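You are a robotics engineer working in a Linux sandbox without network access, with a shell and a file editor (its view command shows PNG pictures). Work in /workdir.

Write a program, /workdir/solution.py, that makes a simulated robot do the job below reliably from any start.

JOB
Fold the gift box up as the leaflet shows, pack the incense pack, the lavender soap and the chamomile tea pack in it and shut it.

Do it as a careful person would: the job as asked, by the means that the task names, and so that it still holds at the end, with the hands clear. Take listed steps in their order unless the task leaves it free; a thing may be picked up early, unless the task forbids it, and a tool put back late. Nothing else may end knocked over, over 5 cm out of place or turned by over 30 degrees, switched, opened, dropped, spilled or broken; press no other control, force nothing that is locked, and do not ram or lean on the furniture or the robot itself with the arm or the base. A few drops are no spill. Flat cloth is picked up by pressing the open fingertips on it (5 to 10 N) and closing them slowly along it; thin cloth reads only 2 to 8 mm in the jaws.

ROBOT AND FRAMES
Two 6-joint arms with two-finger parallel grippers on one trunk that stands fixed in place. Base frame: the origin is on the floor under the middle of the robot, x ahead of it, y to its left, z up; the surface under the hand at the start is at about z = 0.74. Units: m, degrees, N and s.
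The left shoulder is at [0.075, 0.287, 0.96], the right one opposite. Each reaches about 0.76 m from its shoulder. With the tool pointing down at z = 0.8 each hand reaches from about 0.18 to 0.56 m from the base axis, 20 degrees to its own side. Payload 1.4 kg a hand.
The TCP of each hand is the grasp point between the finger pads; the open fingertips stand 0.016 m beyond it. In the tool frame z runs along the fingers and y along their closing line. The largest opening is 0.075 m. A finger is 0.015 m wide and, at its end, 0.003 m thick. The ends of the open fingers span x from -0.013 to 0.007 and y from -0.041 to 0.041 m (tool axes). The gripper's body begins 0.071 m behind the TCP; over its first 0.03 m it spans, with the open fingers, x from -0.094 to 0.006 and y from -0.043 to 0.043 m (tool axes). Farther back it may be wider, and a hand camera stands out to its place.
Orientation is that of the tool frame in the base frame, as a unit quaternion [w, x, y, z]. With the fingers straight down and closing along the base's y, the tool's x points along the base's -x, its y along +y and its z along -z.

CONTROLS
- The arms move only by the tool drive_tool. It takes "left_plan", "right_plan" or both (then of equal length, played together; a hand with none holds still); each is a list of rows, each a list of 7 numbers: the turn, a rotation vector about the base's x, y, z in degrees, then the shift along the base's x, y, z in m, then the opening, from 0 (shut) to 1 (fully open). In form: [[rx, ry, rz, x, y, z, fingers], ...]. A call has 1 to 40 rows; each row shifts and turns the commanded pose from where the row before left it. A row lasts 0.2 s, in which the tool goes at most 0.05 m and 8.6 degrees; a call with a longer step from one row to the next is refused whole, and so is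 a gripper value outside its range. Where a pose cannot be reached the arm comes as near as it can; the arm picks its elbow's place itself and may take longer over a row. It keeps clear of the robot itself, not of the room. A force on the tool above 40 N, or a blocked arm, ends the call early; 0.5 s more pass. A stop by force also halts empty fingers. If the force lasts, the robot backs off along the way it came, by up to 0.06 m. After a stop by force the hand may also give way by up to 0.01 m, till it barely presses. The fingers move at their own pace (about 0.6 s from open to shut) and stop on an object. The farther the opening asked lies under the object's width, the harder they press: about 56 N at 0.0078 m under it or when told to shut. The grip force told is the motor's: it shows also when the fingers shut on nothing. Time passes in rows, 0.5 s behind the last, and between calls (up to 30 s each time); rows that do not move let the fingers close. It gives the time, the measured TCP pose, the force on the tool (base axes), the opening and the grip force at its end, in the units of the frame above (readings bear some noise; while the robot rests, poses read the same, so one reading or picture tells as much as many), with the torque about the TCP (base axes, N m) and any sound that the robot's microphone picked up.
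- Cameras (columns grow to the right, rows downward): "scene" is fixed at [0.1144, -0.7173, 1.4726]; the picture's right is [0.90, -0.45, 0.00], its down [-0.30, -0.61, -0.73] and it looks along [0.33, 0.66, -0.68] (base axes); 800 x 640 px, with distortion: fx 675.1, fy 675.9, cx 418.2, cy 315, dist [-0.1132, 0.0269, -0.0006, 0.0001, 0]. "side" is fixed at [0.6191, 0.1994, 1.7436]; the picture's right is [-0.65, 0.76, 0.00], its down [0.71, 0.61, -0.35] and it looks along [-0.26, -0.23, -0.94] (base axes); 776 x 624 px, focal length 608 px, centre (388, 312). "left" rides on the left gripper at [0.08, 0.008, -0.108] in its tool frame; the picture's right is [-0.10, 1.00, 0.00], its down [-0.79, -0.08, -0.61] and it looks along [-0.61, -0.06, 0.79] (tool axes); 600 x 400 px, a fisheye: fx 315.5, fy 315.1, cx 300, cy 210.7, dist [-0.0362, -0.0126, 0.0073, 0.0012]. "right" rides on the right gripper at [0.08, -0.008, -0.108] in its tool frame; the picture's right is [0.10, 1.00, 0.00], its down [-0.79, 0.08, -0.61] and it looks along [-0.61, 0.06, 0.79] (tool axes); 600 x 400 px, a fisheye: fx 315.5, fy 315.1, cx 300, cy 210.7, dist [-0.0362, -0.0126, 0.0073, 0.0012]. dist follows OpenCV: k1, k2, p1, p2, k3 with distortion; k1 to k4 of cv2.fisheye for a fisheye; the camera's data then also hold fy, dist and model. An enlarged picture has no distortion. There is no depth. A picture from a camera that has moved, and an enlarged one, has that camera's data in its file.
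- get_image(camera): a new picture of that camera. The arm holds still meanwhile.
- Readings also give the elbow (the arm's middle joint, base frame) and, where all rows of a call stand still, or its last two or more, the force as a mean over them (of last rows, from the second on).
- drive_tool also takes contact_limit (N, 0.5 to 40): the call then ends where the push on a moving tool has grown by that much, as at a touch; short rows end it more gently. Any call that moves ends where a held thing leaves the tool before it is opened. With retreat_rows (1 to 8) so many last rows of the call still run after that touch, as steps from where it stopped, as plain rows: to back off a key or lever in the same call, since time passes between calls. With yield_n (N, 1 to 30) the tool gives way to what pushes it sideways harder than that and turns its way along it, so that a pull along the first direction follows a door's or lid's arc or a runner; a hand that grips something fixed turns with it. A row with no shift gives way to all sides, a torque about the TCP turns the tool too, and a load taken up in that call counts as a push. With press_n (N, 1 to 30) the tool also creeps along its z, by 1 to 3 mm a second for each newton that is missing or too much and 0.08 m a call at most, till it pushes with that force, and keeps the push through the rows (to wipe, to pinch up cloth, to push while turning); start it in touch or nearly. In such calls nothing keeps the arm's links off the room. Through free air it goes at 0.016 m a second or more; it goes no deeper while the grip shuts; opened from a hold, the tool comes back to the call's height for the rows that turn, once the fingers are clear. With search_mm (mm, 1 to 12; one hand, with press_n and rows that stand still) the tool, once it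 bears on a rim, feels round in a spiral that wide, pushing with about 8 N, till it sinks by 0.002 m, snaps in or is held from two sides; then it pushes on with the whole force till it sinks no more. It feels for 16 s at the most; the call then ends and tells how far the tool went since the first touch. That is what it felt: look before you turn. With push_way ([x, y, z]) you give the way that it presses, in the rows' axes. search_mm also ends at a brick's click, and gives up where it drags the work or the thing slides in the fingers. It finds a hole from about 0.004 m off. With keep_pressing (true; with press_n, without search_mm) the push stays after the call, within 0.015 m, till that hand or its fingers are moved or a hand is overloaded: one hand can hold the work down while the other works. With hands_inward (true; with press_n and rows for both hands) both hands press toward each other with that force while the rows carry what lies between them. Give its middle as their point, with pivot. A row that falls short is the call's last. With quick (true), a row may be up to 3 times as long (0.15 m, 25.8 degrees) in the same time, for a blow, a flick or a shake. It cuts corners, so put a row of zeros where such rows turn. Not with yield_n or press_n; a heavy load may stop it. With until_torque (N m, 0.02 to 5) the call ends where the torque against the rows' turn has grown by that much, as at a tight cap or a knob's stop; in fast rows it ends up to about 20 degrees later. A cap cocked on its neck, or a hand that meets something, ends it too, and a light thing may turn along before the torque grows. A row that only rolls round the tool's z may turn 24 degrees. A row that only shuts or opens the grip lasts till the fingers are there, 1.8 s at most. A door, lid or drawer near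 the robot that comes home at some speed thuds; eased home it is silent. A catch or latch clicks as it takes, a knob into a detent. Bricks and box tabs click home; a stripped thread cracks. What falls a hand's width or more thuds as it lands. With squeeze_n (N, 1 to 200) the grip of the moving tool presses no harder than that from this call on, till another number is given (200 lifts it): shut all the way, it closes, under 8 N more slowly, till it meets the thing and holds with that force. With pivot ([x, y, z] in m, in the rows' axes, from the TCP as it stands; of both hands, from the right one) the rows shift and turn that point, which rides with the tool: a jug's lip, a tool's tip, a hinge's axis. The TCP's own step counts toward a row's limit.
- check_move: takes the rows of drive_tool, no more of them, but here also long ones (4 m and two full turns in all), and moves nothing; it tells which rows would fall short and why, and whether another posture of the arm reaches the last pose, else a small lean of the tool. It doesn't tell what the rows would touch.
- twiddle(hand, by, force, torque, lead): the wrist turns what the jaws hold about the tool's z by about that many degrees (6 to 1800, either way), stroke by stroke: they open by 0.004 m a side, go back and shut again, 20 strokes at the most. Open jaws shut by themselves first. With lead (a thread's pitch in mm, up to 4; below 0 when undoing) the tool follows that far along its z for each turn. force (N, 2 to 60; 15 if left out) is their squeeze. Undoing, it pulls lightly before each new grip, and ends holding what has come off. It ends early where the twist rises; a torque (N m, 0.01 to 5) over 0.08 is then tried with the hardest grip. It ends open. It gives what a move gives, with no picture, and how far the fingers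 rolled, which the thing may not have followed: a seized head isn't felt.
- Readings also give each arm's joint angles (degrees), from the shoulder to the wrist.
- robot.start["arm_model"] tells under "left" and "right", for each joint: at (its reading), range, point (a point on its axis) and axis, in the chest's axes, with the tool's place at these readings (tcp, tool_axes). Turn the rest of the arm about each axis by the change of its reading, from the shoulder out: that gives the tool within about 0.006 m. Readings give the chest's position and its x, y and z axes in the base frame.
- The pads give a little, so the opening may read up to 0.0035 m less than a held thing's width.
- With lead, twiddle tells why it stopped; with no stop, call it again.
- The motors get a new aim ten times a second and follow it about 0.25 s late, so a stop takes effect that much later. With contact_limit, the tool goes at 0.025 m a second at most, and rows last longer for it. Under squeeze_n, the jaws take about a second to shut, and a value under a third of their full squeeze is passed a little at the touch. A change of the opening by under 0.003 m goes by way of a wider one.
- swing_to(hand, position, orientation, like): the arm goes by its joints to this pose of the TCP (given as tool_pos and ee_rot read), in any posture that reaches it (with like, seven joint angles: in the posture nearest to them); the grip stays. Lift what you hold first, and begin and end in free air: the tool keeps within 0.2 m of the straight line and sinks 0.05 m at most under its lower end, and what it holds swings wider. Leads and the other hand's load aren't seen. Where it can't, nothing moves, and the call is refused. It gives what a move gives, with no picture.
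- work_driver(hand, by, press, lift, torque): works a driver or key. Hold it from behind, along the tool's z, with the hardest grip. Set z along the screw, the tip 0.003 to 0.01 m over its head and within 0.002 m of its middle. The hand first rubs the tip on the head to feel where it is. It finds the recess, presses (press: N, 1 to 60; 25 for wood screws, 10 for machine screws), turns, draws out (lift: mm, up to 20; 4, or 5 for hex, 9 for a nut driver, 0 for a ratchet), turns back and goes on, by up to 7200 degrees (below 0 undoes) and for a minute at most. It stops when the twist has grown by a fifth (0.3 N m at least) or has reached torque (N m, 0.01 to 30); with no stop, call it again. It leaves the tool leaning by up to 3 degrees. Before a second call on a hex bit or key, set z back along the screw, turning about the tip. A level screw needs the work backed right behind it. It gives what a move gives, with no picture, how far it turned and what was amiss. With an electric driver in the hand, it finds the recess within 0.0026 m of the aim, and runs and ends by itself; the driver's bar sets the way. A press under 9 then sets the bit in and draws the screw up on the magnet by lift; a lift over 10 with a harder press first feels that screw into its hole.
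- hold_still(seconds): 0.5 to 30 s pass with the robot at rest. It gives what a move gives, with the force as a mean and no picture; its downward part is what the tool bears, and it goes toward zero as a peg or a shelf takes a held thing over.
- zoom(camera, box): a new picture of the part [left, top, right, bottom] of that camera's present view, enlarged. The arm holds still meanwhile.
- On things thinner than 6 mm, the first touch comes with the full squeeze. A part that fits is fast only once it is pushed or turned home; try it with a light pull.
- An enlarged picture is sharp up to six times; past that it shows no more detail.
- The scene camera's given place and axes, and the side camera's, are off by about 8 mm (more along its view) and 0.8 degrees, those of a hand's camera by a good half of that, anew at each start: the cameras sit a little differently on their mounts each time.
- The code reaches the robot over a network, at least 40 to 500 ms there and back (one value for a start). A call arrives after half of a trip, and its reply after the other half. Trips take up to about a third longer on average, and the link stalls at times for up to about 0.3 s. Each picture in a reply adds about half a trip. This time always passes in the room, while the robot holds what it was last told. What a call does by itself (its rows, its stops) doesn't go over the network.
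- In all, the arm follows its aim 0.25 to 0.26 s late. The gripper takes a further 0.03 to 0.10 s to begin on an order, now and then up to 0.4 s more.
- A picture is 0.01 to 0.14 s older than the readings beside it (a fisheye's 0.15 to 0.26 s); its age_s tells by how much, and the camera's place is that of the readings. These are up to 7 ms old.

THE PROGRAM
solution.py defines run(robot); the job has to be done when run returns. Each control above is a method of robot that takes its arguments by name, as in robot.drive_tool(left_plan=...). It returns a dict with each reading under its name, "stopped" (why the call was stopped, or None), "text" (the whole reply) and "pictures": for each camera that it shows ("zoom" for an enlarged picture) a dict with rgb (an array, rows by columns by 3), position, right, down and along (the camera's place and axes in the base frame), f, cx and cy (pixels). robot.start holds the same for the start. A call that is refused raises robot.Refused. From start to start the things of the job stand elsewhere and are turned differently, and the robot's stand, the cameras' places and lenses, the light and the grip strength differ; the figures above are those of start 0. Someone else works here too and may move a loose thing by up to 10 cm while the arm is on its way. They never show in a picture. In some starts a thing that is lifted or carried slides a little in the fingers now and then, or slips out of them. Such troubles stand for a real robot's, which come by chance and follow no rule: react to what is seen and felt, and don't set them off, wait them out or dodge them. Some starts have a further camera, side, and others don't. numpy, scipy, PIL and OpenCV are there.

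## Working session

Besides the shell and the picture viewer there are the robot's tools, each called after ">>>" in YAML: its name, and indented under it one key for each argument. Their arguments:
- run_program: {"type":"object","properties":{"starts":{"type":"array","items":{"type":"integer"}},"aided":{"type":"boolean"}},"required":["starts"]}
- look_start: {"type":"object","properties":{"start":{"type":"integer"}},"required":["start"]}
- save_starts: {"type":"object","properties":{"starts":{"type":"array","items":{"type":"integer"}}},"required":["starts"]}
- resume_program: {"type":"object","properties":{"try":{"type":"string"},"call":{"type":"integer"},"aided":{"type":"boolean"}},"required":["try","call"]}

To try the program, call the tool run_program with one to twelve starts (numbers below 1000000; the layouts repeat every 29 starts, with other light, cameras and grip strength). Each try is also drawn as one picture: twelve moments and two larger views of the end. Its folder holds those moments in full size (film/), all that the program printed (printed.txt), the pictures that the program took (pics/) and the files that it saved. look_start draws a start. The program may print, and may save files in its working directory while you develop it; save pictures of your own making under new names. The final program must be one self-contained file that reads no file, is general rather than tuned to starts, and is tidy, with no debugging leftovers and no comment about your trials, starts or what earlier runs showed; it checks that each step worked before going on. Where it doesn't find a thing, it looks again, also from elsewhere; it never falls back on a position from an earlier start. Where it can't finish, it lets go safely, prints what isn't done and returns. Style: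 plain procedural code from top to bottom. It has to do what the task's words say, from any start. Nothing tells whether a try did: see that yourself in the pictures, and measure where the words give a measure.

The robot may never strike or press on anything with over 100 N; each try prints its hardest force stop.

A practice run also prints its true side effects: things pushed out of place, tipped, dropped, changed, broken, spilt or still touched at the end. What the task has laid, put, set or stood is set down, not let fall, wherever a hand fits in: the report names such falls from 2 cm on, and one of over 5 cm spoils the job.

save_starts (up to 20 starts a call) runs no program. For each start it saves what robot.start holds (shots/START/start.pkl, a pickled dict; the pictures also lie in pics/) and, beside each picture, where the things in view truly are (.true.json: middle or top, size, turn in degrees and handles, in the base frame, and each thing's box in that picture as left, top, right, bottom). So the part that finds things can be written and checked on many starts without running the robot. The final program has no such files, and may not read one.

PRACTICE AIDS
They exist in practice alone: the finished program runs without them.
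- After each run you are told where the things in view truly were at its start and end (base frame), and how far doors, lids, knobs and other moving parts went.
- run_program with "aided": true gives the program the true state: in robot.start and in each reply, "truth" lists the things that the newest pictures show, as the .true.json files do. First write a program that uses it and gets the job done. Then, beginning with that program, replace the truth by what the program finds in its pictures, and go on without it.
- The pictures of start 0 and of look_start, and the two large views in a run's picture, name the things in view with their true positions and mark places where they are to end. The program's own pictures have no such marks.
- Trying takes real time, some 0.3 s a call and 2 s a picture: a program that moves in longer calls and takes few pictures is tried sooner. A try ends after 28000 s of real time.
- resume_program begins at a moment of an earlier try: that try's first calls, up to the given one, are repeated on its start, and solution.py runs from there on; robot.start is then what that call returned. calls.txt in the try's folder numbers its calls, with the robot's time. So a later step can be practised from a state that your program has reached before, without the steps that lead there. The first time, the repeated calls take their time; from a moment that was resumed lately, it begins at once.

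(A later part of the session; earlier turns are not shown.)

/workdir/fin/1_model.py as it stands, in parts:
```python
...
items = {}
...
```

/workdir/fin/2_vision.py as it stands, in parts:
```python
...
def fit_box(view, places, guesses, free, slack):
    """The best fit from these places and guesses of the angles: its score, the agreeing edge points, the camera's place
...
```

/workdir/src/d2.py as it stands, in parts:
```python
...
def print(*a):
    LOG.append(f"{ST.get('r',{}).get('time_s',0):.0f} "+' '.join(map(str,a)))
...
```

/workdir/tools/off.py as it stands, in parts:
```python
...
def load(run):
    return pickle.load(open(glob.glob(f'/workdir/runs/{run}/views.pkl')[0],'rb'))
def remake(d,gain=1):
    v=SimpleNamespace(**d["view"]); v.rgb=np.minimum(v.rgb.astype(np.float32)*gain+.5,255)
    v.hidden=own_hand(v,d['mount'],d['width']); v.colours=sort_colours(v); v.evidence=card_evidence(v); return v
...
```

```bash
cd /workdir; ls runs/074_start88 runs/074_start88/film; grep -n " 8[234][0-9]\.\?" runs/074_start88/calls.txt | cut -c1-220 | head -30; cat tools/V; cat tools/off.py; cat fin/2_vision.py | sed -n 120,320p
```

```text
runs/074_start88:
calls.txt
film
film.png
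log.txt
pics
printed.txt
solution.py
views.pkl

runs/074_start88/film:
00_0s.png
01_43s.png
02_77s.png
03_134s.png
04_194s.png
05_273s.png
06_380s.png
07_526s.png
08_688s.png
09_851s.png
10_1001s.png
11_1116s.png
451:451 820.9 s drive_tool
452:452 822.7 s drive_tool
453:453 823.8 s drive_tool
454:454 825.0 s hold_still
455:455 825.3 s get_image
456:456 829.1 s drive_tool
457:457 831.1 s drive_tool
458:458 832.8 s drive_tool
459:459 834.3 s drive_tool
460:460 835.9 s drive_tool
461:461 837.4 s drive_tool
462:462 838.9 s drive_tool
463:463 840.3 s drive_tool
464:464 842.0 s drive_tool
465:465 843.2 s drive_tool
466:466 845.5 s drive_tool
467:467 849.1 s drive_tool
#!/usr/bin/env python3
# tools/V RUN idx... : overlay sheet of logged views -> v/a.jpg
exec(open('/workdir/tools/off.py').read())
ims=[]
for a in sys.argv[1:]:
    if '_' in a: L=load(a)
    else: ims.append(overlay(L[int(a)]))
sheet(ims,2 if len(ims)<5 else 3)
# offline helpers: load model+vision, make views from saved pictures
import pickle,json,glob,time,sys
import os; FIN=os.environ.get('FIN','/workdir/fin'); exec(open(FIN+'/1_model.py').read()); exec(open(FIN+'/2_vision.py').read())
link.note=lambda *a:None
np.set_printoptions(precision=1,suppress=True,linewidth=200)
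def mkview(cam,p,R,mount,width,cast=None):
    rgb=cv2.GaussianBlur(cam['rgb'].astype(np.float32),(0,0),.7)
    c=colour_cast(rgb) if cast is None else cast
    v=SimpleNamespace(rgb=(rgb*np.exp([-c[0],0,-c[1]])).astype(np.float32),dist=cam['dist'],focal=np.array([cam['f'],cam['fy']]),centre=np.array([cam['cx'],cam['cy']]),eye=p+R@mount[0],axes=R@mount[1],tool=p)
    v.hidden=own_hand(v,mount,width); v.colours=sort_colours(v); v.evidence=card_evidence(v); return v
def startview(st,h):
    cam=st['pictures'][h]; w,x,y,z=st[h+'_ee_rot']; R=Rotation.from_quat([x,y,z,w]).as_matrix(); p=np.array(st[h+'_tool_pos'])*1000
    A=Rotation.from_matrix(np.array([cam['right'],cam['down'],cam['along']]).T).as_matrix()
    return mkview(cam,p,R,(R.T@(np.array(cam['position'])*1000-p),R.T@A),75)
def load(run):
    return pickle.load(open(glob.glob(f'/workdir/runs/{run}/views.pkl')[0],'rb'))
def remake(d,gain=1):
    v=SimpleNamespace(**d["view"]); v.rgb=np.minimum(v.rgb.astype(np.float32)*gain+.5,255)
    v.hidden=own_hand(v,d['mount'],d['width']); v.colours=sort_colours(v); v.evidence=card_evidence(v); return v
def overlay(d,v=None):
    v=v or remake(d); im=np.clip(v.rgb*1.3,0,255).astype(np.uint8).copy()
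    if 'fit' in d:
        f=d['fit']; B=v.axes@f['axes'].T
        for rim in panel_rims(f['angles']): cv2.polylines(im,[(16*pixels(v,rim@B.T+v.eye-B@f['eye'])).astype(np.int32)],True,(0,255,255),1,cv2.LINE_AA,4)
    return im
def sheet(ims,cols=2,out='/workdir/v/a.jpg'):
    ims=list(ims); ims+=[ims[0]*0]*(-len(ims)%cols)
    cv2.imwrite(out,np.vstack([np.hstack(ims[i:i+cols]) for i in range(0,len(ims),cols)])[...,::-1])

def panel_rims(angles, rims=RIMS):
    return [rim @ R[:, :2].T + t for rim, R, t in zip(rims, *stacked_frames(angles))]


def silhouette(view, rims, origin, axes):
    """The box's mask in the picture, at a quarter of its size."""
    P = (np.vstack(rims) @ axes.T + origin - view.eye) @ view.axes
    uv, ahead = project(view, P) / 4 - 0.375, P[:, 2] > -20
    return cover(view.evidence.shape, [uv[part] for part in (RIM_PANEL == np.arange(len(rims))[:, None]) & ahead if part.any()])


def card_evidence(view):
    masks = view.colours
    evidence = masks['card'] - masks['cloth'] - 0.3 * (masks['grey'] + masks['incense pack'])
    return cv2.resize(evidence, None, fx=0.25, fy=0.25, interpolation=cv2.INTER_AREA)


def overlap(views, rims, origin, axes):
    return sum((view.evidence * silhouette(view, rims, origin, axes)).sum() for view in views)


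def likely_places(views, angles, origin, axes, xs, ys, twists):
    """The two places at which the box covers most card, out of these shifts and twists from the given place."""
    rims = panel_rims(angles)
    places = [(origin + [x, y, 0], axes @ turn(twist * Z)) for x, y, twist in product(xs, ys, twists)]
    return sorted(places, key=lambda place: -overlap(views, rims, *place))[:2]


def fit_silhouette(views, origin, axes, angles, free, slack):
    """Moves the box, and the creases in `free` (name: expected error), till it covers most card and least cloth.
    slack: the expected error of its place and of its turn. Gives the score and the new origin, axes and angles."""
    sigma = np.array([slack[0], slack[0], slack[1], *free.values()], float)

    def state(x):
        return (origin + [x[0], x[1], 0], axes @ turn(x[2] * Z),
                {**angles, **{name: angles[name] + change for name, change in zip(free, x[3:])}})

    def score(x):
        o, B, a = state(x)
        return overlap(views, panel_rims(a), o, B) - 6 * (x / sigma) @ (x / sigma)
    best, x = climb(score, np.zeros(len(sigma)), sigma)
    return (best, *state(x))


# ---------------------------------------------------------------- the box in a picture: finely, by its edges

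def panel_edges():
    """Points along the panels' edges: their panel, whether they lie on a crease, their place, direction and outward normal."""
    outlines = [np.float32(panel[3]) for panel in PANELS.values()]
    rows = []
    for k, outline in enumerate(outlines):
        for a, b in zip(outline, np.roll(outline, -1, 0)):
            along = unit(b - a)
            out = along[::-1] * [1, -1]
            count = max(1, int(norm(b - a) / 6))
            for point in a + (np.arange(count)[:, None] + 0.5) / count * (b - a):
                crease = any(cv2.pointPolygonTest(other, tuple(point + 0.5 * out), False) > 0 for other in outlines)
                rows.append([k, crease, *point, 0, *along, 0, *out, 0])
    rows = np.array(rows)
    return rows[:, 0].astype(int), rows[:, 1] > 0, rows[:, 2:5], rows[:, 5:8], rows[:, 8:11]


EDGE_PANEL, EDGE_CREASE, EDGE_POINT, EDGE_ALONG, EDGE_OUT = panel_edges()


def carried(R, P):
    return np.einsum('nij,nj->ni', R, P)


def panels_on_rays(Rs, ts, eye, P):
    """Whether another panel lies in front of each edge point P, and whether one lies behind it, seen from the eye."""
    before, behind = np.zeros((2, len(P)), bool)
    for k, (R, t, panel) in enumerate(zip(Rs, ts, PANELS.values())):
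        a, b = (eye - t) @ R, (P - t) @ R
        corners = np.array(panel[3])
        sides = np.roll(corners, -1, 0) - corners
        for level in (-CARD / 2, CARD / 2):
            f = (a[2] - level) / (a[2] - b[:, 2] + 1e-9)
            d = (a + f[:, None] * (b - a))[:, None, :2] - corners
            hit = (sides[:, 0] * d[..., 1] - sides[:, 1] * d[..., 0] >= 0).all(1) & (EDGE_PANEL != k) & (f > 0)
            before |= hit & (f < 1)
            behind |= hit & (f >= 1)
    return before, behind


def visible_edges(view, eye, axes, angles):
    """The edge points in view: their panel, place in the flat blank, pixel, outward direction, and if card lies behind.
    A crease counts only where it is part of the box's silhouette."""
    Rs, ts = stacked_frames(angles)
    R, t = Rs[EDGE_PANEL], ts[EDGE_PANEL]
    sight = carried(R.transpose(0, 2, 1), eye - t) - EDGE_POINT
    flat = EDGE_POINT + np.where(EDGE_CREASE, -1, np.sign(sight[:, 2]))[:, None] * Z * CARD / 2
    P = carried(R, flat) + t
    away = unit(np.cross(EDGE_ALONG, sight))
    away = carried(R, away * np.sign((away * EDGE_OUT).sum(1))[:, None])
    uv = project(view, (P - eye) @ axes)
    out = unit(project(view, (P + carried(R, EDGE_ALONG) - eye) @ axes) - uv)[:, ::-1] * [1, -1]
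    out *= np.sign(((project(view, (P + away - eye) @ axes) - uv) * out).sum(1))[:, None]
    hidden = panels_on_rays(Rs, ts, eye, P - 0.7 * away)[0]
    crowded = np.logical_or(*panels_on_rays(Rs, ts, eye, P + 1.2 * away))
    keep = ~np.where(EDGE_CREASE, crowded, hidden) & ((P - eye) @ axes[:, 2] > 20) & (uv > 4).all(1) & (uv < np.array(view.rgb.shape[1::-1]) - 5).all(1)
    return EDGE_PANEL[keep], flat[keep], uv[keep], out[keep], crowded[keep]


def find_edges(view, uv, out, reach):
    """How far along `out` the picture shows card ending, and how plainly."""
    steps = np.arange(-reach - 3, reach + 3.1, 0.5)
    line = uv[:, None] + steps[:, None] * out[:, None]
    red, green, _ = np.moveaxis(sample(view.rgb, line), 2, 0)
    brown = (red - green) / (red + green + 25) / 0.13
    dark = 0.6 - red[:, 9:-3] / (red[:, :-12] + 1)
    plain = np.clip(np.minimum(brown[:, :-12] - 0.2, np.maximum(-brown[:, 12:] - 0.1, dark)) * 4, 0, 1)
    slope = ((red - green)[:, 5:-7] - (red - green)[:, 7:-5]) / (red[:, :-12] + 20)
    score = slope * plain * (sample(view.hidden, line)[:, 6:-6] == 0) * np.exp(-0.5 * (steps[6:-6] / reach) ** 2)
    k = np.clip(score.argmax(1), 1, score.shape[1] - 2)
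    a, b, c = (slope[np.arange(len(k)), k + j] for j in (-1, 0, 1))
    fine = np.clip((a - c) / (2 * (a - 2 * b + c) - 1e-9), -1, 1)
    return steps[6:-6][k] + fine / 2, np.clip(score.max(1) / 0.04, 0, 1)


def fit_edges(view, origin, axes, angles, free, slack, start):
    """Fits the camera's pose in the box frame, and the creases in `free`, to the card's edges in the picture, beginning
    at `start` (origin, axes, angles). Gives the number of edge points that agree, the camera's place and axes, the angles."""
    eye, pivot = axes.T @ (view.eye - origin), axes.T @ (view.tool - origin)
    sigma = np.array([slack[0], slack[0], 3, 2, 2, slack[1], *free.values()], float)
    x = np.r_[start[1].T @ (view.tool - start[0]) - pivot, turn_of(start[1].T @ axes),
              [start[2][name] - angles[name] for name in free]]

    def state(x):
        R = turn(x[3:6])
        return (R @ (eye - pivot) + pivot + x[:3], R @ axes.T @ view.axes,
                {**angles, **{name: angles[name] + change for name, change in zip(free, x[6:])}})

    def misfit(x):
        e, A, a = state(x)
        Rs, ts = stacked_frames(a)
        return (project(view, (carried(Rs[panel], flat) + ts[panel] - e) @ A) * out).sum(1) - goal
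    for reach in (16, 10, 5, 3):
        panel, flat, uv, out, crowded = visible_edges(view, *state(x))
        if len(panel) < 10:
            return (0, *state(x))
        offset, weight = find_edges(view, uv, out, reach)
        weight *= ~crowded | (reach < 6)
        goal = (uv * out).sum(1) + offset
        J = np.array([misfit(x + d) - misfit(x - d) for d in np.eye(len(x)) * 0.05]).T / 0.1
        for scale in np.geomspace(reach, max(reach / 8, 0.5), 6):
            r = misfit(x)
            w = weight / (1 + (r / scale) ** 2) ** 2 / (2 + scale ** 2)
            x = x - np.linalg.solve(J.T @ (J * w[:, None]) + np.diag(sigma ** -2), J.T @ (w * r) + x / sigma ** 2)
    return (int(((weight > 0.5) & (abs(misfit(x)) < 1.2)).sum()), *state(x))


def fit_box(view, places, guesses, free, slack):
    """The best fit from these places and guesses of the angles: its score, the agreeing edge points, the camera's place
    and axes in the box frame, the angles, and the share of the box's silhouette that the picture shows to be cloth."""
    starts = [(places[0], guesses[0], (*places[0], guesses[0]))]
    starts += [(place, guess, fit_silhouette([view], *place, guess, free, slack)[1:]) for place, guess in product(places, guesses)]
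    fits = []
    for place, guess, start in starts:
        count, eye, A, angles = fit_edges(view, *place, guess, free, slack, start)
        B = view.axes @ A.T
        inside = view.evidence[silhouette(view, panel_rims(angles), view.eye - B @ eye, B) > 0]
        bare = (inside < -0.9).sum() / max((abs(inside) > 0.9).sum(), 1)
        fits.append(SimpleNamespace(score=count + inside.sum() / 15, count=count, eye=eye, axes=A, angles=angles, bare=bare))
    return max(fits, key=lambda fit: fit.score)


# ---------------------------------------------------------------- the things to pack in a picture

def fit_item(view, name, centre, yaw, give):
    """Fits the thing's silhouette to its colour; its height may change by about `give`."""
    masks, size = view.colours, np.array(ITEMS[name])
    evidence = masks[name] - masks['cloth'] - 0.6 * masks['card']

    def outline(x, size):
        return cover(evidence.shape, [pixels(view, cuboid(size, x[:3], x[3]))])

    def score(x):
        return float(np.vdot(evidence, outline(x, size))) / area - 0.004 * ((x[2] - centre[2]) / give) ** 2
    area = max(outline(np.r_[centre, yaw], size).sum(), 1)
    x = climb(score, np.r_[centre, yaw], np.array([12, 12, give, 25]))[1]
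    inside = outline(x, size) > 0
    ring = (outline(x, size + [40, 40, 10]) > 0) & ~inside
    free = (masks['cloth'] + masks['card'] - 4 * masks[name])[ring].sum() / max(ring.sum(), 1)
    quality = max(evidence[inside].sum(), 0) / max(inside.sum(), 300) * max(free, 0) ** 2
    return SimpleNamespace(centre=x[:3], yaw=x[3], quality=quality)


def spot_item(view, name, give=0.1):
    """The likeliest place of the thing in this picture, or None."""
    blobs = cv2.morphologyEx(view.colours[name].astype(np.uint8), cv2.MORPH_CLOSE, np.ones((7, 7), np.uint8))
    _, _, stats, middles = cv2.connectedComponentsWithStats(blobs)
    grid = np.mgrid[130:800:5, -750:750:5, TABLE + 10:TABLE + 11].reshape(3, -1).T
    uv = pixels(view, grid)
    fits = []
    for k in np.argsort(-stats[1:, 4])[:6] + 1:
        miss = norm(uv - middles[k])
        if stats[k, 4] > 40 and miss.min() < 10:
            fits += [fit_item(view, name, grid[miss.argmin()], yaw, give) for yaw in (0, 60, 120)]
    return max((fit for fit in fits if fit.quality > 0.08), key=lambda fit: fit.quality, default=None)
```

```bash
cd /workdir; for s in 90 93 96 97 99 100; do echo "=== $s"; awk '/== fold and lock the front wall 0/{p=1} /== raise the back/{p=0} p' runs/074_start$s/log.txt | grep -v "  s[012]\|drag\|bear\|find_box" | grep -v "look#.*lag [-0-9,]* est" | cut -c1-150 | head -40; done
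```

```text
=== 90
660 == fold and lock the front wall 0
665 look#62 r n192 b0.00 d -7,4,2 t 0,0,0 lag 0,-1,-1 front-0(0) top0(-0) est 384,-103,11 true 395,-99,12
672 look#63 r n66 b0.02 d -5,2,1 t 1,2,0 lag -1,2,4 side+87(88) side-83(86) est 391,-99,13 true 395,-99,12
676 jaws r w2.1 tip 92,-42,25 e 0,0,1 F 1,1,1 | 
691 jaws r w40.2 tip 91,-44,24 e -1,-2,0 F 1,0,0 | front27
698 look#64 r n180 b0.01 d 7,-2,1 t -1,-2,1 lag 0,0,-3 front26(27) top0(1) est 396,-99,13 true 395,-99,11
698 FORCED front 3
716 !! FORCED
716 == fold and lock the front wall 1
802 look#77 r n164 b0.00 d -2,9,-1 t -1,-2,-1 lag 1,1,-1 front35(38) top4(1) est 383,-103,11 true 389,-112,10
827 low r w29.8 tip 5,-70,5 e 5,6,11 F -4,0,5 | front89 top98 inner56 ear-90 side-91
836 jaws r w8.6 tip 1,-78,5 e 1,0,2 F 0,0,0 | top71 inner109
837 jaws r w12.5 tip 0,-78,5 e 0,0,2 F -1,-1,1 | 
840 jaws r w8.6 tip -3,-79,13 e -3,-1,-2 F 1,0,0 | side-88
842 jaws r w8.9 tip -1,-79,14 e -1,-1,-1 F 2,-1,-1 | 
842 >> heard: click, click
844 stroke r w9.0 tip -2,-79,10 e -2,0,24 F -5,-1,16 | top80 inner100
847 jaws r w13.4 tip -3,-80,10 e -2,-1,2 F 1,0,1 | 
=== 93
560 == fold and lock the front wall 0
565 look#50 r n177 b0.00 d -3,0,-2 t 0,0,-1 lag 1,0,0 front-0(0) top0(-0) est 380,-102,10 true 382,-102,10
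572 look#51 r n73 b0.02 d 1,1,2 t -1,0,0 lag 0,-2,0 side+82(86) side-86(88) est 379,-101,11 true 382,-102,10
576 jaws r w2.5 tip 92,-41,27 e 0,0,3 F -1,0,0 | side+91
592 jaws r w40.1 tip 93,-42,25 e 1,0,1 F -1,-1,1 | front28 side+89
599 look#52 r n150 b0.01 d -1,-2,-1 t 1,0,0 lag 0,-2,-2 front27(28) top0(0) est 378,-101,11 true 384,-102,9
599 FORCED front 7
623 !! FORCED
623 == fold and lock the front wall 1
677 look#61 r n170 b0.00 d -2,3,-1 t 0,0,0 lag -1,0,-2 front52(51) top54(50) est 386,-108,10 true 389,-110,9
701 low r w30.0 tip 6,-71,3 e 5,5,9 F 4,3,0 | front89 top95 inner63 side-90 ear-90
710 jaws r w8.3 tip 1,-79,5 e 1,0,2 F 1,0,1 | top70 inner110
711 jaws r w13.4 tip 0,-78,5 e 1,0,2 F 0,-1,1 | 
714 jaws r w8.4 tip -2,-78,13 e -2,0,-2 F 1,0,-1 | top78 inner102
716 jaws r w9.4 tip -2,-79,13 e -2,0,-2 F 2,0,0 | 
716 >> heard: click, click
719 stroke r w9.4 tip -2,-79,8 e -1,-1,22 F -3,0,13 | top81 inner100
722 jaws r w13.2 tip -2,-79,8 e 0,0,2 F -1,0,1 | inner98
=== 96
765 == fold and lock the front wall 0
769 look#77 r n211 b0.01 d 0,-12,4 t -2,-3,1 lag 0,2,-2 front-1(-1) top0(1) est 384,-103,11 true 386,-97,11
776 look#78 r n54 b0.02 d 2,8,-3 t 3,-1,-1 lag -1,-1,1 side+84(89) side-83(85) est 388,-99,10 true 386,-97,11
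779 jaws r w2.2 tip 91,-41,24 e -1,1,0 F -2,-1,0 | front-1
794 jaws r w40.0 tip 92,-41,24 e 0,1,0 F -3,-1,1 | front22
801 look#79 r n188 b0.01 d -1,-5,3 t -3,1,0 lag 1,1,-2 front21(22) top0(1) est 387,-108,11 true 385,-100,12
801 FORCED front 10
826 low r w29.4 tip 5,-72,6 e 4,4,12 F -5,-1,8 | side-90 ear-90 front89 top96 inner58 ear+90
834 jaws r w8.2 tip 6,-78,9 e 6,0,6 F -1,-1,3 | side-89 top73 inner108
836 jaws r w13.4 tip 6,-78,8 e 5,0,5 F 1,0,1 | top70
837 !! FORCED
837 == fold and lock the front wall 1
838 jaws r w29.3 tip 3,-92,6 e -2,-1,-3 F 1,0,-2 | 
882 jaws r w8.4 tip 1,-77,14 e 1,1,-1 F -1,0,0 | inner110
883 jaws r w9.1 tip 1,-77,14 e 1,1,-1 F 0,1,1 | 
883 >> heard: click, click
886 stroke r w9.3 tip 1,-78,12 e 1,1,27 F -4,-1,16 | top80 inner100
889 jaws r w13.4 tip 3,-77,12 e 2,0,2 F 0,0,1 | 
=== 97
797 == fold and lock the front wall 0
802 look#76 r n197 b0.01 d -2,-2,1 t 1,1,1 lag 0,0,-2 front-1(-1) top0(0) est 385,-111,12 true 387,-109,11
809 look#77 r n61 b0.02 d 3,-1,-2 t 0,-2,0 lag -1,-1,1 side+86(89) side-86(88) est 388,-109,11 true 387,-109,11
813 jaws r w2.1 tip 92,-43,25 e 0,-1,1 F 1,0,0 | side+90 inner0
829 jaws r w40.1 tip 91,-43,24 e -1,-1,0 F -2,0,0 | front25 side+89
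836 look#78 r n181 b0.01 d -3,2,2 t 0,2,0 lag -1,0,-2 front26(25) top0(1) est 385,-109,11 true 388,-109,11
836 FORCED front 3
854 !! FORCED
854 == fold and lock the front wall 1
926 look#89 r n176 b0.01 d -2,8,1 t 0,-1,0 lag 1,1,-1 front35(38) top3(1) est 382,-102,12 true 385,-109,12
952 low r w30.2 tip 7,-69,4 e 7,7,10 F -1,0,4 | front90 top98 side-90 inner56
960 jaws r w8.4 tip 4,-77,6 e 4,1,3 F 1,0,0 | top71 side-88 inner110
962 jaws r w13.9 tip 4,-77,6 e 4,1,3 F 0,0,1 | inner102
965 jaws r w8.7 tip -1,-79,13 e -1,0,-2 F -1,0,-1 | back-1 inner109
967 jaws r w8.7 tip -1,-79,13 e -1,0,-2 F 0,0,-1 | 
970 stroke r w8.7 tip 1,-79,5 e 1,0,19 F -5,0,12 | 
971 jaws r w8.7 tip 1,-79,5 e 1,0,19 F -4,-1,12 | 
973 jaws r w12.6 tip 1,-79,5 e 1,-1,19 F -3,-1,12 | top74 inner105
980 !! the front wall sprang out
980 == fold and lock the front wall 2
1029 jaws r w8.4 tip 0,-79,17 e 0,0,2 F 0,1,2 | top77 inner103
1031 jaws r w9.3 tip 0,-78,17 e 0,0,2 F 1,0,0 | 
1031 >> heard: click, click
1034 stroke r w9.3 tip 2,-79,8 e 2,-1,21 F -3,0,12 | top82 inner99
1036 jaws r w13.3 tip 3,-79,9 e 1,0,3 F -3,0,1 | 
=== 99
684 == fold and lock the front wall 0
688 look#63 r n238 b0.01 d -8,8,1 t 2,0,0 lag 0,0,-1 front-1(-1) top0(1) est 382,-111,12 true 391,-101,13
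695 look#64 r n58 b0.02 d 0,-5,0 t 0,0,0 lag -1,0,-2 side+87(90) side-85(88) est 391,-103,13 true 391,-101,13
700 jaws r w2.4 tip 93,-41,24 e 1,1,0 F -2,-1,1 | 
715 jaws r w40.0 tip 92,-42,25 e 0,-1,1 F -1,0,0 | front25
722 look#65 r n222 b0.01 d 1,5,1 t 0,0,0 lag 2,2,-1 front25(25) top0(1) est 390,-98,13 true 391,-103,13
722 FORCED front 10
749 low r w30.9 tip 6,-66,2 e 6,10,8 F 0,0,3 | side-90 ear-90 front89 top97 inner56 ear+90
758 jaws r w8.1 tip 3,-75,4 e 3,3,1 F 0,0,0 | top70 inner110
759 jaws r w13.5 tip 3,-77,4 e 3,2,1 F 1,0,0 | 
760 !! FORCED
760 == fold and lock the front wall 1
762 jaws r w29.5 tip 4,-90,13 e -2,1,-2 F 0,0,0 | 
808 jaws r w8.3 tip 0,-77,15 e 0,1,0 F 1,1,0 | 
810 jaws r w9.0 tip 1,-78,15 e 1,1,0 F 0,-1,1 | 
810 >> heard: click, click
813 stroke r w9.1 tip 1,-78,12 e 1,1,27 F -4,0,16 | top80 inner100
816 jaws r w13.0 tip 2,-77,12 e 1,1,3 F -3,0,1 | 
=== 100
642 == fold and lock the front wall 0
647 look#63 r n243 b0.01 d 1,4,0 t 1,1,0 lag -1,-1,-3 front-0(-1) top-0(1) est 383,-108,11 true 387,-114,10
654 look#64 r n57 b0.01 d 1,-2,0 t -1,-1,0 lag -1,-1,0 side+86(90) side-85(89) est 386,-114,10 true 387,-114,10
657 jaws r w2.3 tip 92,-42,25 e 0,0,1 F -2,0,-1 | front-1
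672 jaws r w39.8 tip 92,-42,24 e 0,0,0 F 0,0,0 | front27 side-88
679 look#65 r n230 b0.01 d -2,1,1 t 1,1,0 lag 0,1,-2 front27(27) top-0(1) est 385,-112,10 true 387,-114,10
679 FORCED front 10
703 low r w30.2 tip 8,-71,4 e 8,5,10 F 1,1,4 | ear+90 top94 front89 inner64 ear-90 side-90
708 STOP stopped in row 3 (left hand): the held thing left the tool; the commanded p
717 jaws r w8.7 tip 4,-77,6 e 4,1,3 F 0,0,1 | top70 inner110
718 jaws r w12.6 tip 4,-76,6 e 4,2,3 F 1,0,1 | inner108
719 !! FORCED
719 == fold and lock the front wall 1
721 jaws r w29.2 tip 3,-91,10 e -2,1,-3 F 1,0,0 | top67 inner88
788 look#76 r n247 b0.01 d -1,1,0 t 0,0,0 lag -1,1,-2 front50(50) top56(53) est 384,-112,10 true 385,-112,10
809 low r w43.3 tip 3,-75,13 e 3,0,19 F -2,-6,13 | ear+115 side+92 top14 front64 inner107 ear-115 side-92
816 jaws r w43.3 tip 3,-68,14 e 3,10,11 F 0,-1,6 | ear+118 front68 ear-118
816 !! the inner wall did not come down
816 == fold and lock the front wall 2
818 jaws r w59.4 tip 9,-89,10 e 4,0,8 F 1,-1,3 | ear+89 side+90 top29 front52 inner64 ear-88 side-89
884 look#87 r n228 b0.01 d -2,3,0 t 0,0,0 lag 0,0,-1 front51(51) top54(30) est 383,-105,11 true 385,-107,11
905 low r w44.1 tip 4,-86,9 e 3,-9,15 F 1,-5,11 | ear+123 top32 inner92 ear-122
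913 jaws r w44.1 tip 3,-76,10 e 3,2,7 F 0,0,3 | 
913 !! the inner wall did not come down
913 == fold and lock the front wall 3
914 jaws r w59.9 tip 9,-92,7 e 2,0,5 F 2,0,1 | ear+89 inner64 ear-88
979 look#98 r n228 b0.01 d -1,4,0 t 0,0,0 lag 0,0,-2 front51(51) top54(31) est 388,-107,12 true 390,-110,12
997 STOP stopped in row 3 (left hand): the held thing left the tool; the commanded p
1001 low r w44.7 tip 5,-76,3 e 4,0,9 F 1,-2,5 | top44 front38 inner82
1008 jaws r w44.7 tip 4,-77,5 e 4,1,2 F -1,-1,1 | ear+91 front41 ear-91
1008 !! the inner wall did not come down
1008 == let go 0
1010 jaws r w60.4 tip 10,-93,4 e 3,0,2 F 2,0,2 | ear+89 top41 inner64 ear-88
1020 END 601 calls {'rear+': 86, 'wing+': 1, 'ear+': 89, 'side+': 90, 'back': 0, 'lid': 0, 'top': 41, 'front': 42, 'flap': 0, 'inner': 64, 'rear-': 86
```

```bash
cd /workdir; for f in runs/0[67]*/log.txt; do awk -v f=$f '/ == /{s=$0} /force on the tool passed/{print f, "|", s, "|", $0}' $f; done | cut -c1-170; cat > /tmp/t.py <<'E'
exec(open('/workdir/tools/off.py').read())
L=load('074_start87')
for i in (39,55,67):
    d=L[i]; v=remake(d); print(i,{k:round(x) for k,x in d['angles'].items() if x})
    for ears in (-13,0):
      for g in (0,25,45,60,85):
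        a={**d['angles'],'side+':g,'ear+':ears,'rear+':ears}
        f=fit_box(v,[(d['origin'],d['axes'])],[a],{'side+':6},(12,4)); print('  ',ears,g,round(f.score),f.count,round(f.angles['side+']))
E
python3 /tmp/t.py; tools/V 074_start87 39 38
```

```text
runs/061_start6/log.txt | 345 == fold the near side up 1 | 422 STOP stopped in row 4 (right hand): the force on the tool passed its limit at 40
runs/068_start6/log.txt | 339 == fold the near side up 0 | 361 STOP stopped in row 3 (right hand): the force on the tool passed its limit at 40
runs/071_start45/log.txt | 654 == fold and lock the front wall 0 | 748 STOP stopped in row 2 (right hand): the force on the tool passed its limit at 40
runs/071_start46/log.txt | 553 == fold the near side up 2 | 640 STOP stopped in row 4 (left hand): the force on the tool passed its limit at 40 
runs/071_start46/log.txt | 642 == fold the near side up 3 | 714 STOP stopped in row 1 (left hand): the force on the tool passed its limit at 40 
runs/071_start74/log.txt | 530 == fold and lock the front wall 0 | 608 STOP stopped in row 2 (right hand): the force on the tool passed its limit at 40
runs/074_start88/log.txt | 774 == fold and lock the front wall 0 | 840 STOP stopped in row 5 (right hand): the force on the tool passed its limit at 40
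runs/074_start88/log.txt | 976 == fold and lock the front wall 3 | 976 STOP stopped in row 1 (right hand): the force on the tool passed its limit at 40
39 {'side+': 70, 'ear+': -13, 'rear+': -13, 'side-': 0}
   -13 0 391 149 10
   -13 25 394 151 15
   -13 45 389 145 55
   -13 60 388 145 57
   -13 85 373 132 82
   0 0 398 154 11
   0 25 398 154 15
   0 45 420 174 55
   0 60 422 176 57
   0 85 412 166 61
55 {'side+': 15, 'ear+': -13, 'rear+': -13, 'side-': 0}
   -13 0 386 142 9
   -13 25 387 143 14
   -13 45 387 142 55
   -13 60 387 142 58
   -13 85 373 129 79
   0 0 392 147 9
   0 25 390 145 15
   0 45 414 166 56
   0 60 412 164 58
   0 85 404 156 62
67 {'side+': 11, 'ear+': -13, 'rear+': -13, 'side-': 0}
   -13 0 395 151 11
   -13 25 392 149 15
   -13 45 389 145 55
   -13 60 389 145 57
   -13 85 375 132 81
   0 0 402 157 11
   0 25 397 152 15
   0 45 413 166 55
   0 60 414 167 57
   0 85 404 157 62
```

View /workdir/v/a.jpg

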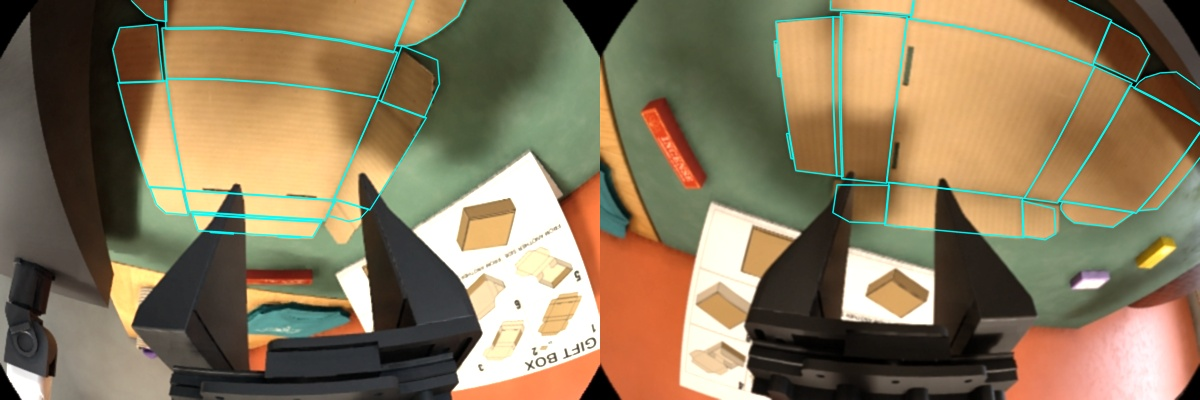

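```bash
cd /workdir; cat > /tmp/t.py <<'E'
exec(open('/workdir/tools/off.py').read())
L=load('074_start87')
for i in (39,55,67):
    d=L[i]; v=remake(d)
    for ears in (-13,0):
      r=[]
      for g in (0,25,55,85):
        a={**d['angles'],'side+':g,'ear+':ears,'rear+':ears}
        f=fit_box(v,[(d['origin'],d['axes'])],[a],{'side+':6,'ear+':5,'rear+':5},(12,4)); r.append((g,round(f.score),round(f.angles['side+']),round(f.angles['ear+']),round(f.angles['rear+'])))
      print(i,ears,r)
E
python3 /tmp/t.py; cat tools/ed.py; cat tools/dr.sh; sed -n 1,200p tools/dry2.py; for s in 90 93 96 97 99; do grep -h -A3 "FORCED slip side" runs/074_start$s/log.txt | head -0; grep -h "look#.* side[+-][0-9-]*([0-9-]*) est" runs/074_start$s/log.txt | grep -v "side+.*side-\|side-.*side+" | cut -c1-120; done
```

```text
39 -13 [(0, 393, 10, -13, -12), (25, 393, 16, -13, -13), (55, 408, 56, -13, -4), (85, 373, 81, -14, -15)]
39 0 [(0, 398, 11, 0, -2), (25, 398, 15, 0, 0), (55, 420, 57, 0, -2), (85, 419, 60, 0, -1)]
55 -13 [(0, 386, 9, -13, -13), (25, 387, 14, -13, -13), (55, 407, 57, -13, -4), (85, 374, 80, -15, -15)]
55 0 [(0, 394, 9, 0, -2), (25, 391, 15, 0, 0), (55, 419, 57, 2, -2), (85, 415, 61, 2, -1)]
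67 -13 [(0, 394, 11, -13, -12), (25, 392, 15, -13, -13), (55, 408, 56, -12, -4), (85, 375, 80, -15, -15)]
67 0 [(0, 401, 11, 0, -2), (25, 397, 15, 0, -1), (55, 421, 57, 2, -2), (85, 420, 60, 2, -1)]
def sub(f,*pairs):
    p='/workdir/fin/'+f; s=open(p).read()
    for a,b in zip(pairs[::2],pairs[1::2]):
        if '…' in a:
            x,y=a.split('…'); assert s.count(x)==1,(s.count(x),x); i=s.index(x); j=s.index(y,i+len(x))+len(y); s=s[:i]+b+s[j:]
        else:
            assert s.count(a)==1,(s.count(a),a); s=s.replace(a,b)
    open(p,'w').write(s)
#!/bin/bash
# tools/dr.sh "args" starts...
cd /workdir; A="$1"; shift
for s in "$@"; do echo $s; done | xargs -P2 -I{} sh -c "python3 tools/dry2.py {} $A > w/dry_{}.txt 2>&1"; for s in "$@"; do grep -v "table -[0-9] \|table [0-9] \|  put \|The gift\|calls" w/dry_$s.txt | cut -c1-200; done
# dry run of fin/ : python3 tools/dry2.py START [skip]   (skip = leave out the folding steps)
import sys,pickle,json,glob,inspect
sys.path.insert(0,'/workdir/tools')
import col
from col import np,Rot,aik,placed,dist,PLATE,SG
s=int(sys.argv[1]); d=pickle.load(open(f'/workdir/shots/{s}/start.pkl','rb')); SKIP='skip' in sys.argv; ATT='retry' in sys.argv
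T={}
for f in glob.glob(f'/workdir/shots/{s}/pics/*.true.json')+glob.glob(f'/workdir/shots/{s+29}/pics/*.true.json'):
    for t in json.load(open(f))['things']: T.setdefault(t['name'],t)
ns={}; exec(''.join(l for f in sorted(glob.glob('/workdir/fin/[1-6]*.py')) for l in open(f) if not l.rstrip().endswith('#D')),ns)
link,box,arms,items,NS=ns['link'],ns['box'],ns['arms'],ns['items'],ns['SimpleNamespace']
def where(): return '/'.join(f'{f.function}:{f.lineno-OFF.get(f.function,0)}' if i<0 else f.function for i,f in enumerate(inspect.stack()[::-1]) if f.filename=='<string>' and f.function not in('run','carry_out','drive','call','move','go','<module>'))
OFF={}; import os; OFS=eval(os.environ.get('OFS','None')); WORST={}
def stack(): return {f.function:f.frame.f_locals for f in inspect.stack(0)}
TRUE={n:[np.array(T[n]['centre'])*1000,T[n]['yaw']] for n in ns['ITEMS'] if n in T}
import os
for n,v in eval(os.environ.get('MOVE','{}')).items(): TRUE[[k for k in TRUE if k.startswith(n)][0]]=[np.array([*v[:2],750.]),v[2]]
def boxparts():
    out=[]
    for n,(R,t) in ns['panel_frames'](box.angles).items():
        if n and n!='floor':
            P=np.array([(*p,z) for p in ns['PANELS'][n][3] for z in(-1.4,1.4)])
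            out.append((col.Part(((P@R.T+t)@box.axes.T+box.origin)*[1,link.mirror,1]/1000,n),np.zeros(3),np.eye(3)))
    return out
class Fake:
    class Refused(Exception): pass
    start=d; n=0; rows=0
    def __init__(s):
        s.P={h:[np.array(d[h+'_tool_pos']),Rot.from_quat(np.array(d[h+'_ee_rot'])[[1,2,3,0]]).as_matrix(),1.] for h in SG}; s.w={h:75 for h in SG}
    def reply(s):
        r=dict(d); r['text']='time_s'; r['stopped']=None
        for h,(p,R,g) in s.P.items():
            r[h+'_tool_pos']=list(p); r[h+'_ee_rot']=list(Rot.from_matrix(R).as_quat()[[3,0,1,2]]); r[h+'_grip_width']=s.w[h]/1000
        return r
    def drive_tool(s,**kw):
        s.n+=1; n=len(kw.get('left_plan',kw.get('right_plan'))); wa=(1,);wp=(1,);wj=(999,);wt=(1,); wb=(1,); s.rows+=n+3; S=stack()
        for i in range(n):
            A={}
            for h in SG:
                P=s.P[h]
                if h+'_plan' in kw:
                    r=kw[h+'_plan'][i]; assert np.linalg.norm(r[:3])<=8.6 and np.linalg.norm(r[3:6])<=.05 and 0<=r[6]<=1,r
                    P[0]=P[0]+r[3:6]; P[1]=Rot.from_rotvec(np.radians(r[:3])).as_matrix()@P[1]
                    if r[6]>0: s.w[h]=r[6]*75
                    elif P[2]>0: s.w[h]=0 if 'jaws' not in S else 32 if 'pinch_ear' in S else ns['ITEMS'][S['pick_up']['name']][1] if 'pick_up' in S else 8.7 if S.keys()&{'roll_front_wall','stroke_inner_wall','seat_tabs','grip_wall','shut_lid'} else 2
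                    P[2]=r[6]
                p=P[0].copy(); low=min((p+P[1]@[x,y*s.w[h]/75,.016])[2] for x in(.0065,-.0055) for y in(.0375,-.0375)); p[2]+=max(0,.74-low)
                q,m=aik(h,p,P[1]); wj=min(wj,(round(m),h,i,q.round().astype(int).tolist())); A[h]=placed(h,q,s.w[h]/1000,2)
                wp=min(wp,dist(A[h],PLATE)+(h,i))
                wt=min(wt,min(((a.V@R.T+p)[:,2].min()-.74,a.name,h,i) for a,p,R in A[h] if a.name[0]!='f' or a.name[-1] in'23'))
            wa=min(wa,dist(A['left'],A['right'])+(i,))
            if S.keys()&{'pack','travel','let_go','survey'} and hasattr(box,'angles') and len(box.angles)>3:
                if i==0: BP=boxparts()
                for h in SG:
                    if h+'_plan' in kw:
                        L=list(A[h])
                        if 'pack' in S and s.P[h][2]==0 and S.keys()&{'carry_in','put_aside'}:
                            g=S['pack']['grasp']; it=items[S['pack']['name']]; M=ns['reflection']()
                            Q=(ns['cuboid'](ns['ITEMS'][S['pack']['name']],it.centre,it.yaw)-g.p)@g.R*[1,link.mirror,1]/1000
                            L.append((col.Part(Q,'item'),s.P[h][0],s.P[h][1]))
                        wb=min(wb,dist(L,BP)+(h,i))
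        msg=''
        if wj[0]<3: msg+=f' joints {wj}'
        if wa[0]<.015: msg+=f' arms {wa[0]*1000:.0f} {wa[1:]}'
        if wp[0]<.015: msg+=f' plate {wp[0]*1000:.0f} {wp[1:]}'
        if wt[0]<.005: msg+=f' table {wt[0]*1000:.0f} {wt[1:]}'
        if wb[0]<(.004 if 'put_down' in S else .015): msg+=f' box {wb[0]*1000:.0f} {wb[1:]}'
        if OFS:
            k=S['carry_out']['title'] if 'carry_out' in S else ''; w=WORST.setdefault(k,[(999,),(999,),(999,)]); wh=where().replace('/ask','')
            w[:]=min(w[0],(wj[0],wj[1][0],wh[-22:])),min(w[1],(round(wp[0]*1000),wh[-22:])),min(w[2],(round(wa[0]*1000),))
        elif msg: print(' ',s.n,f'/{n}',where(),msg)
        return s.reply()
    def __getattr__(s,k):
        def f(**kw):
            s.n+=1; return s.reply()
        return f
def check(c,msg):
    if not c and (stack().keys()&{'shoving_way','parking_place'} or 'well' in msg or 'no way' in msg or 'reach' in msg or 'slide' in msg): print('  CHECK',where(),msg); raise ns['Mishap'](msg)
def mir(n):
    c,y=TRUE[n]; return NS(centre=c*[1,link.mirror,1],yaw=y*link.mirror,quality=1)
def find_box(views,yaws,*a):
    if 'find_blank' in stack():
        b=T['gift box']; ns['place_box'](b['centre'][0]*1000,b['centre'][1]*1000*link.mirror,b['yaw'] if link.mirror>0 else 180-b['yaw'])
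def look(hand,free=None,*a,**k):
    S=stack()
    for n in free or {}: box.angles.setdefault(n,0)
    if 'look_at_front' in S: box.angles.setdefault('front',0)
_pd=ns['put_down']
def put_down(hand,pose):
    S=stack(); name=(S.get('put_aside') or S['carry_in'])['name']; _pd(hand,pose); p=ns['to_base'](pose); c=ns['tip_of'](p); c[2]=750
    TRUE[name]=[c*[1,link.mirror,1],ns['heading'](np.cross(p.R[:,1],[0,0,-1]))*link.mirror]; OFS or print('  put',name[:7],hand,c.round(),round(TRUE[name][1]))
_sh=ns['shove']
def shove(name):
    _sh(name); h=min(SG,key=lambda h:np.linalg.norm(items[name].centre-ns['shoulder'](h))); a,b=ns['shoving_way'](name,h); w=ns['unit'](b.p-a.p)*60; print('  shove',name[:7],a.p.round(),a.R[:,2].round(2),w.round()); TRUE[name][0]=TRUE[name][0]+w*[1,link.mirror,1]; items[name]=mir(name)
ns['shove']=shove
_wi=ns['way_in']
def way_in(hand,name,grasp):
    import time; t=time.time(); w=_wi(hand,name,grasp); OFS or print('  way',name[:4],hand,grasp.p[:2].round(),'tilt',round(np.degrees(np.arccos(-grasp.R[2,2]))),w and (len(w),' '.join(str(round(ns['tip_of'](p)[2])) for p in w[::2]),int(max(p.p[0] for p in w[len(w)//2:])),round(ns['heading'](w[-1].R[:,0]))),round(time.time()-t,1)); return w
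ns['way_in']=way_in
ns.update(check=check,find_box=find_box,look=look,picture=lambda h:NS(colours={k:np.ones((2,2),np.float32) for k in ns['COLOURS']},hidden=np.zeros((2,2))),pixels=lambda v,P:np.zeros((len(P),2)),
  spot_item=lambda v,n,give=0:mir(n),calibrate_mount=lambda v,m,w:m,put_down=put_down)
_co=ns['carry_out']
def carry_out(title,step,*a):
    if SKIP and step.__name__ not in('find_blank','park','pack','fold_side','set_box_down') or SKIP and a==(-1,): return True
    if SKIP and step.__name__=='fold_side': ns['drag_box'](341,-91,15,0,'left'); ns['let_go'](); box.angles={**{k+s:88 for k in('side','ear','rear','wing') for s in'+-'},**ns['ROLLED'],'back':23,'lid':16,'flap':73}; ns['place_box'](*ns['PACKING_PLACE']); return True
    if SKIP and step.__name__=='set_box_down': return True
    link.attempt=0
    if os.environ.get('UNTIL','#') in title: sys.exit()
    try:
        if ATT and step.__name__!='find_blank': link.attempt=1; ns['start_afresh'](step)
        step(*a)
    except ns['Mishap'] as e: print('  FAILED',title,e)
    return True
ns['carry_out']=carry_out
if OFS:
    _pb=ns['place_box']; ns['place_box']=lambda x,y,yaw:_pb(x+OFS[0],y+OFS[1],yaw+OFS[2]); ns['drag_box']=lambda x,y,yaw,near,judge=0:ns['place_box'](x,y,yaw)
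    ns['park']=lambda n:0; ns['at_packing_place']=lambda n:True
    import atexit; atexit.register(lambda:[print(f'{k[:22]:23}',*v) for k,v in WORST.items() if k[:4]!='find' and (v[0][0]<6 or v[1][0]<18 or v[2][0]<15 or os.environ.get('ONLY','#') in k) and os.environ.get('ONLY','') in k])
exec(os.environ.get('PRE',''),ns)
f=Fake(); print('start',s); ns['run'](f); print('  calls',f.n,'rows',f.rows)
301 look#39 l n72 b0.00 d 7,1,0 t 0,0,-2 lag -7,0,4 side+68(64) est 353,-87,16 true 348,-86,17
380 look#45 l n50 b0.01 d -9,-3,1 t 1,0,0 lag 9,-2,6 side-75(73) est 375,-91,-3 true 391,-92,-3
430 look#51 l n122 b0.02 d -1,7,-4 t 0,-1,1 lag 6,-1,2 side-57(54) est 382,-76,16 true 385,-78,15
469 look#56 l n42 b0.18 d -2,0,0 t 0,1,1 lag 6,-3,5 side-75(73) est 362,-93,-5 true 379,-94,-3
184 look#28 l n92 b0.00 d 14,0,-1 t 0,0,0 lag -9,1,4 side+68(63) est 354,-83,17 true 355,-81,16
277 look#35 l n67 b0.02 d -10,2,0 t 0,0,-1 lag 7,-3,7 side-73(73) est 361,-88,-2 true 378,-92,-1
286 look#40 l n41 b0.00 d 3,0,0 t -1,0,1 lag -3,1,-1 side+68(67) est 350,-89,15 true 339,-91,16
359 look#46 l n51 b0.04 d -8,-1,0 t 0,0,0 lag 10,-1,8 side-77(72) est 373,-98,-3 true 388,-96,-4
301 look#39 l n63 b0.01 d 10,1,-2 t 0,0,-1 lag -8,2,2 side+68(64) est 365,-82,13 true 358,-86,15
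384 look#45 l n43 b0.03 d -10,0,-1 t 0,0,-1 lag 9,-4,9 side-76(73) est 365,-88,-2 true 385,-92,-2
434 look#51 l n144 b0.01 d -2,2,-1 t 0,-1,1 lag -2,3,0 side-52(52) est 386,-87,18 true 385,-85,19
475 look#56 l n33 b0.18 d -4,1,-1 t 0,1,0 lag 7,-6,7 side-75(73) est 364,-101,-1 true 386,-100,1
294 look#38 l n44 b0.00 d 11,1,-2 t 0,0,0 lag -7,1,4 side+68(64) est 361,-76,16 true 357,-77,17
375 look#44 l n52 b0.03 d -9,0,-1 t 0,0,0 lag 9,-4,8 side-76(73) est 373,-88,-3 true 392,-95,-4
425 look#50 l n128 b0.02 d -24,13,-2 t 0,0,1 lag 1,3,-2 side-51(50) est 355,-88,19 true 387,-88,20
487 look#57 l n38 b0.17 d -3,2,-1 t 0,1,0 lag 7,-6,7 side-75(71) est 369,-96,-3 true 388,-94,-1
```

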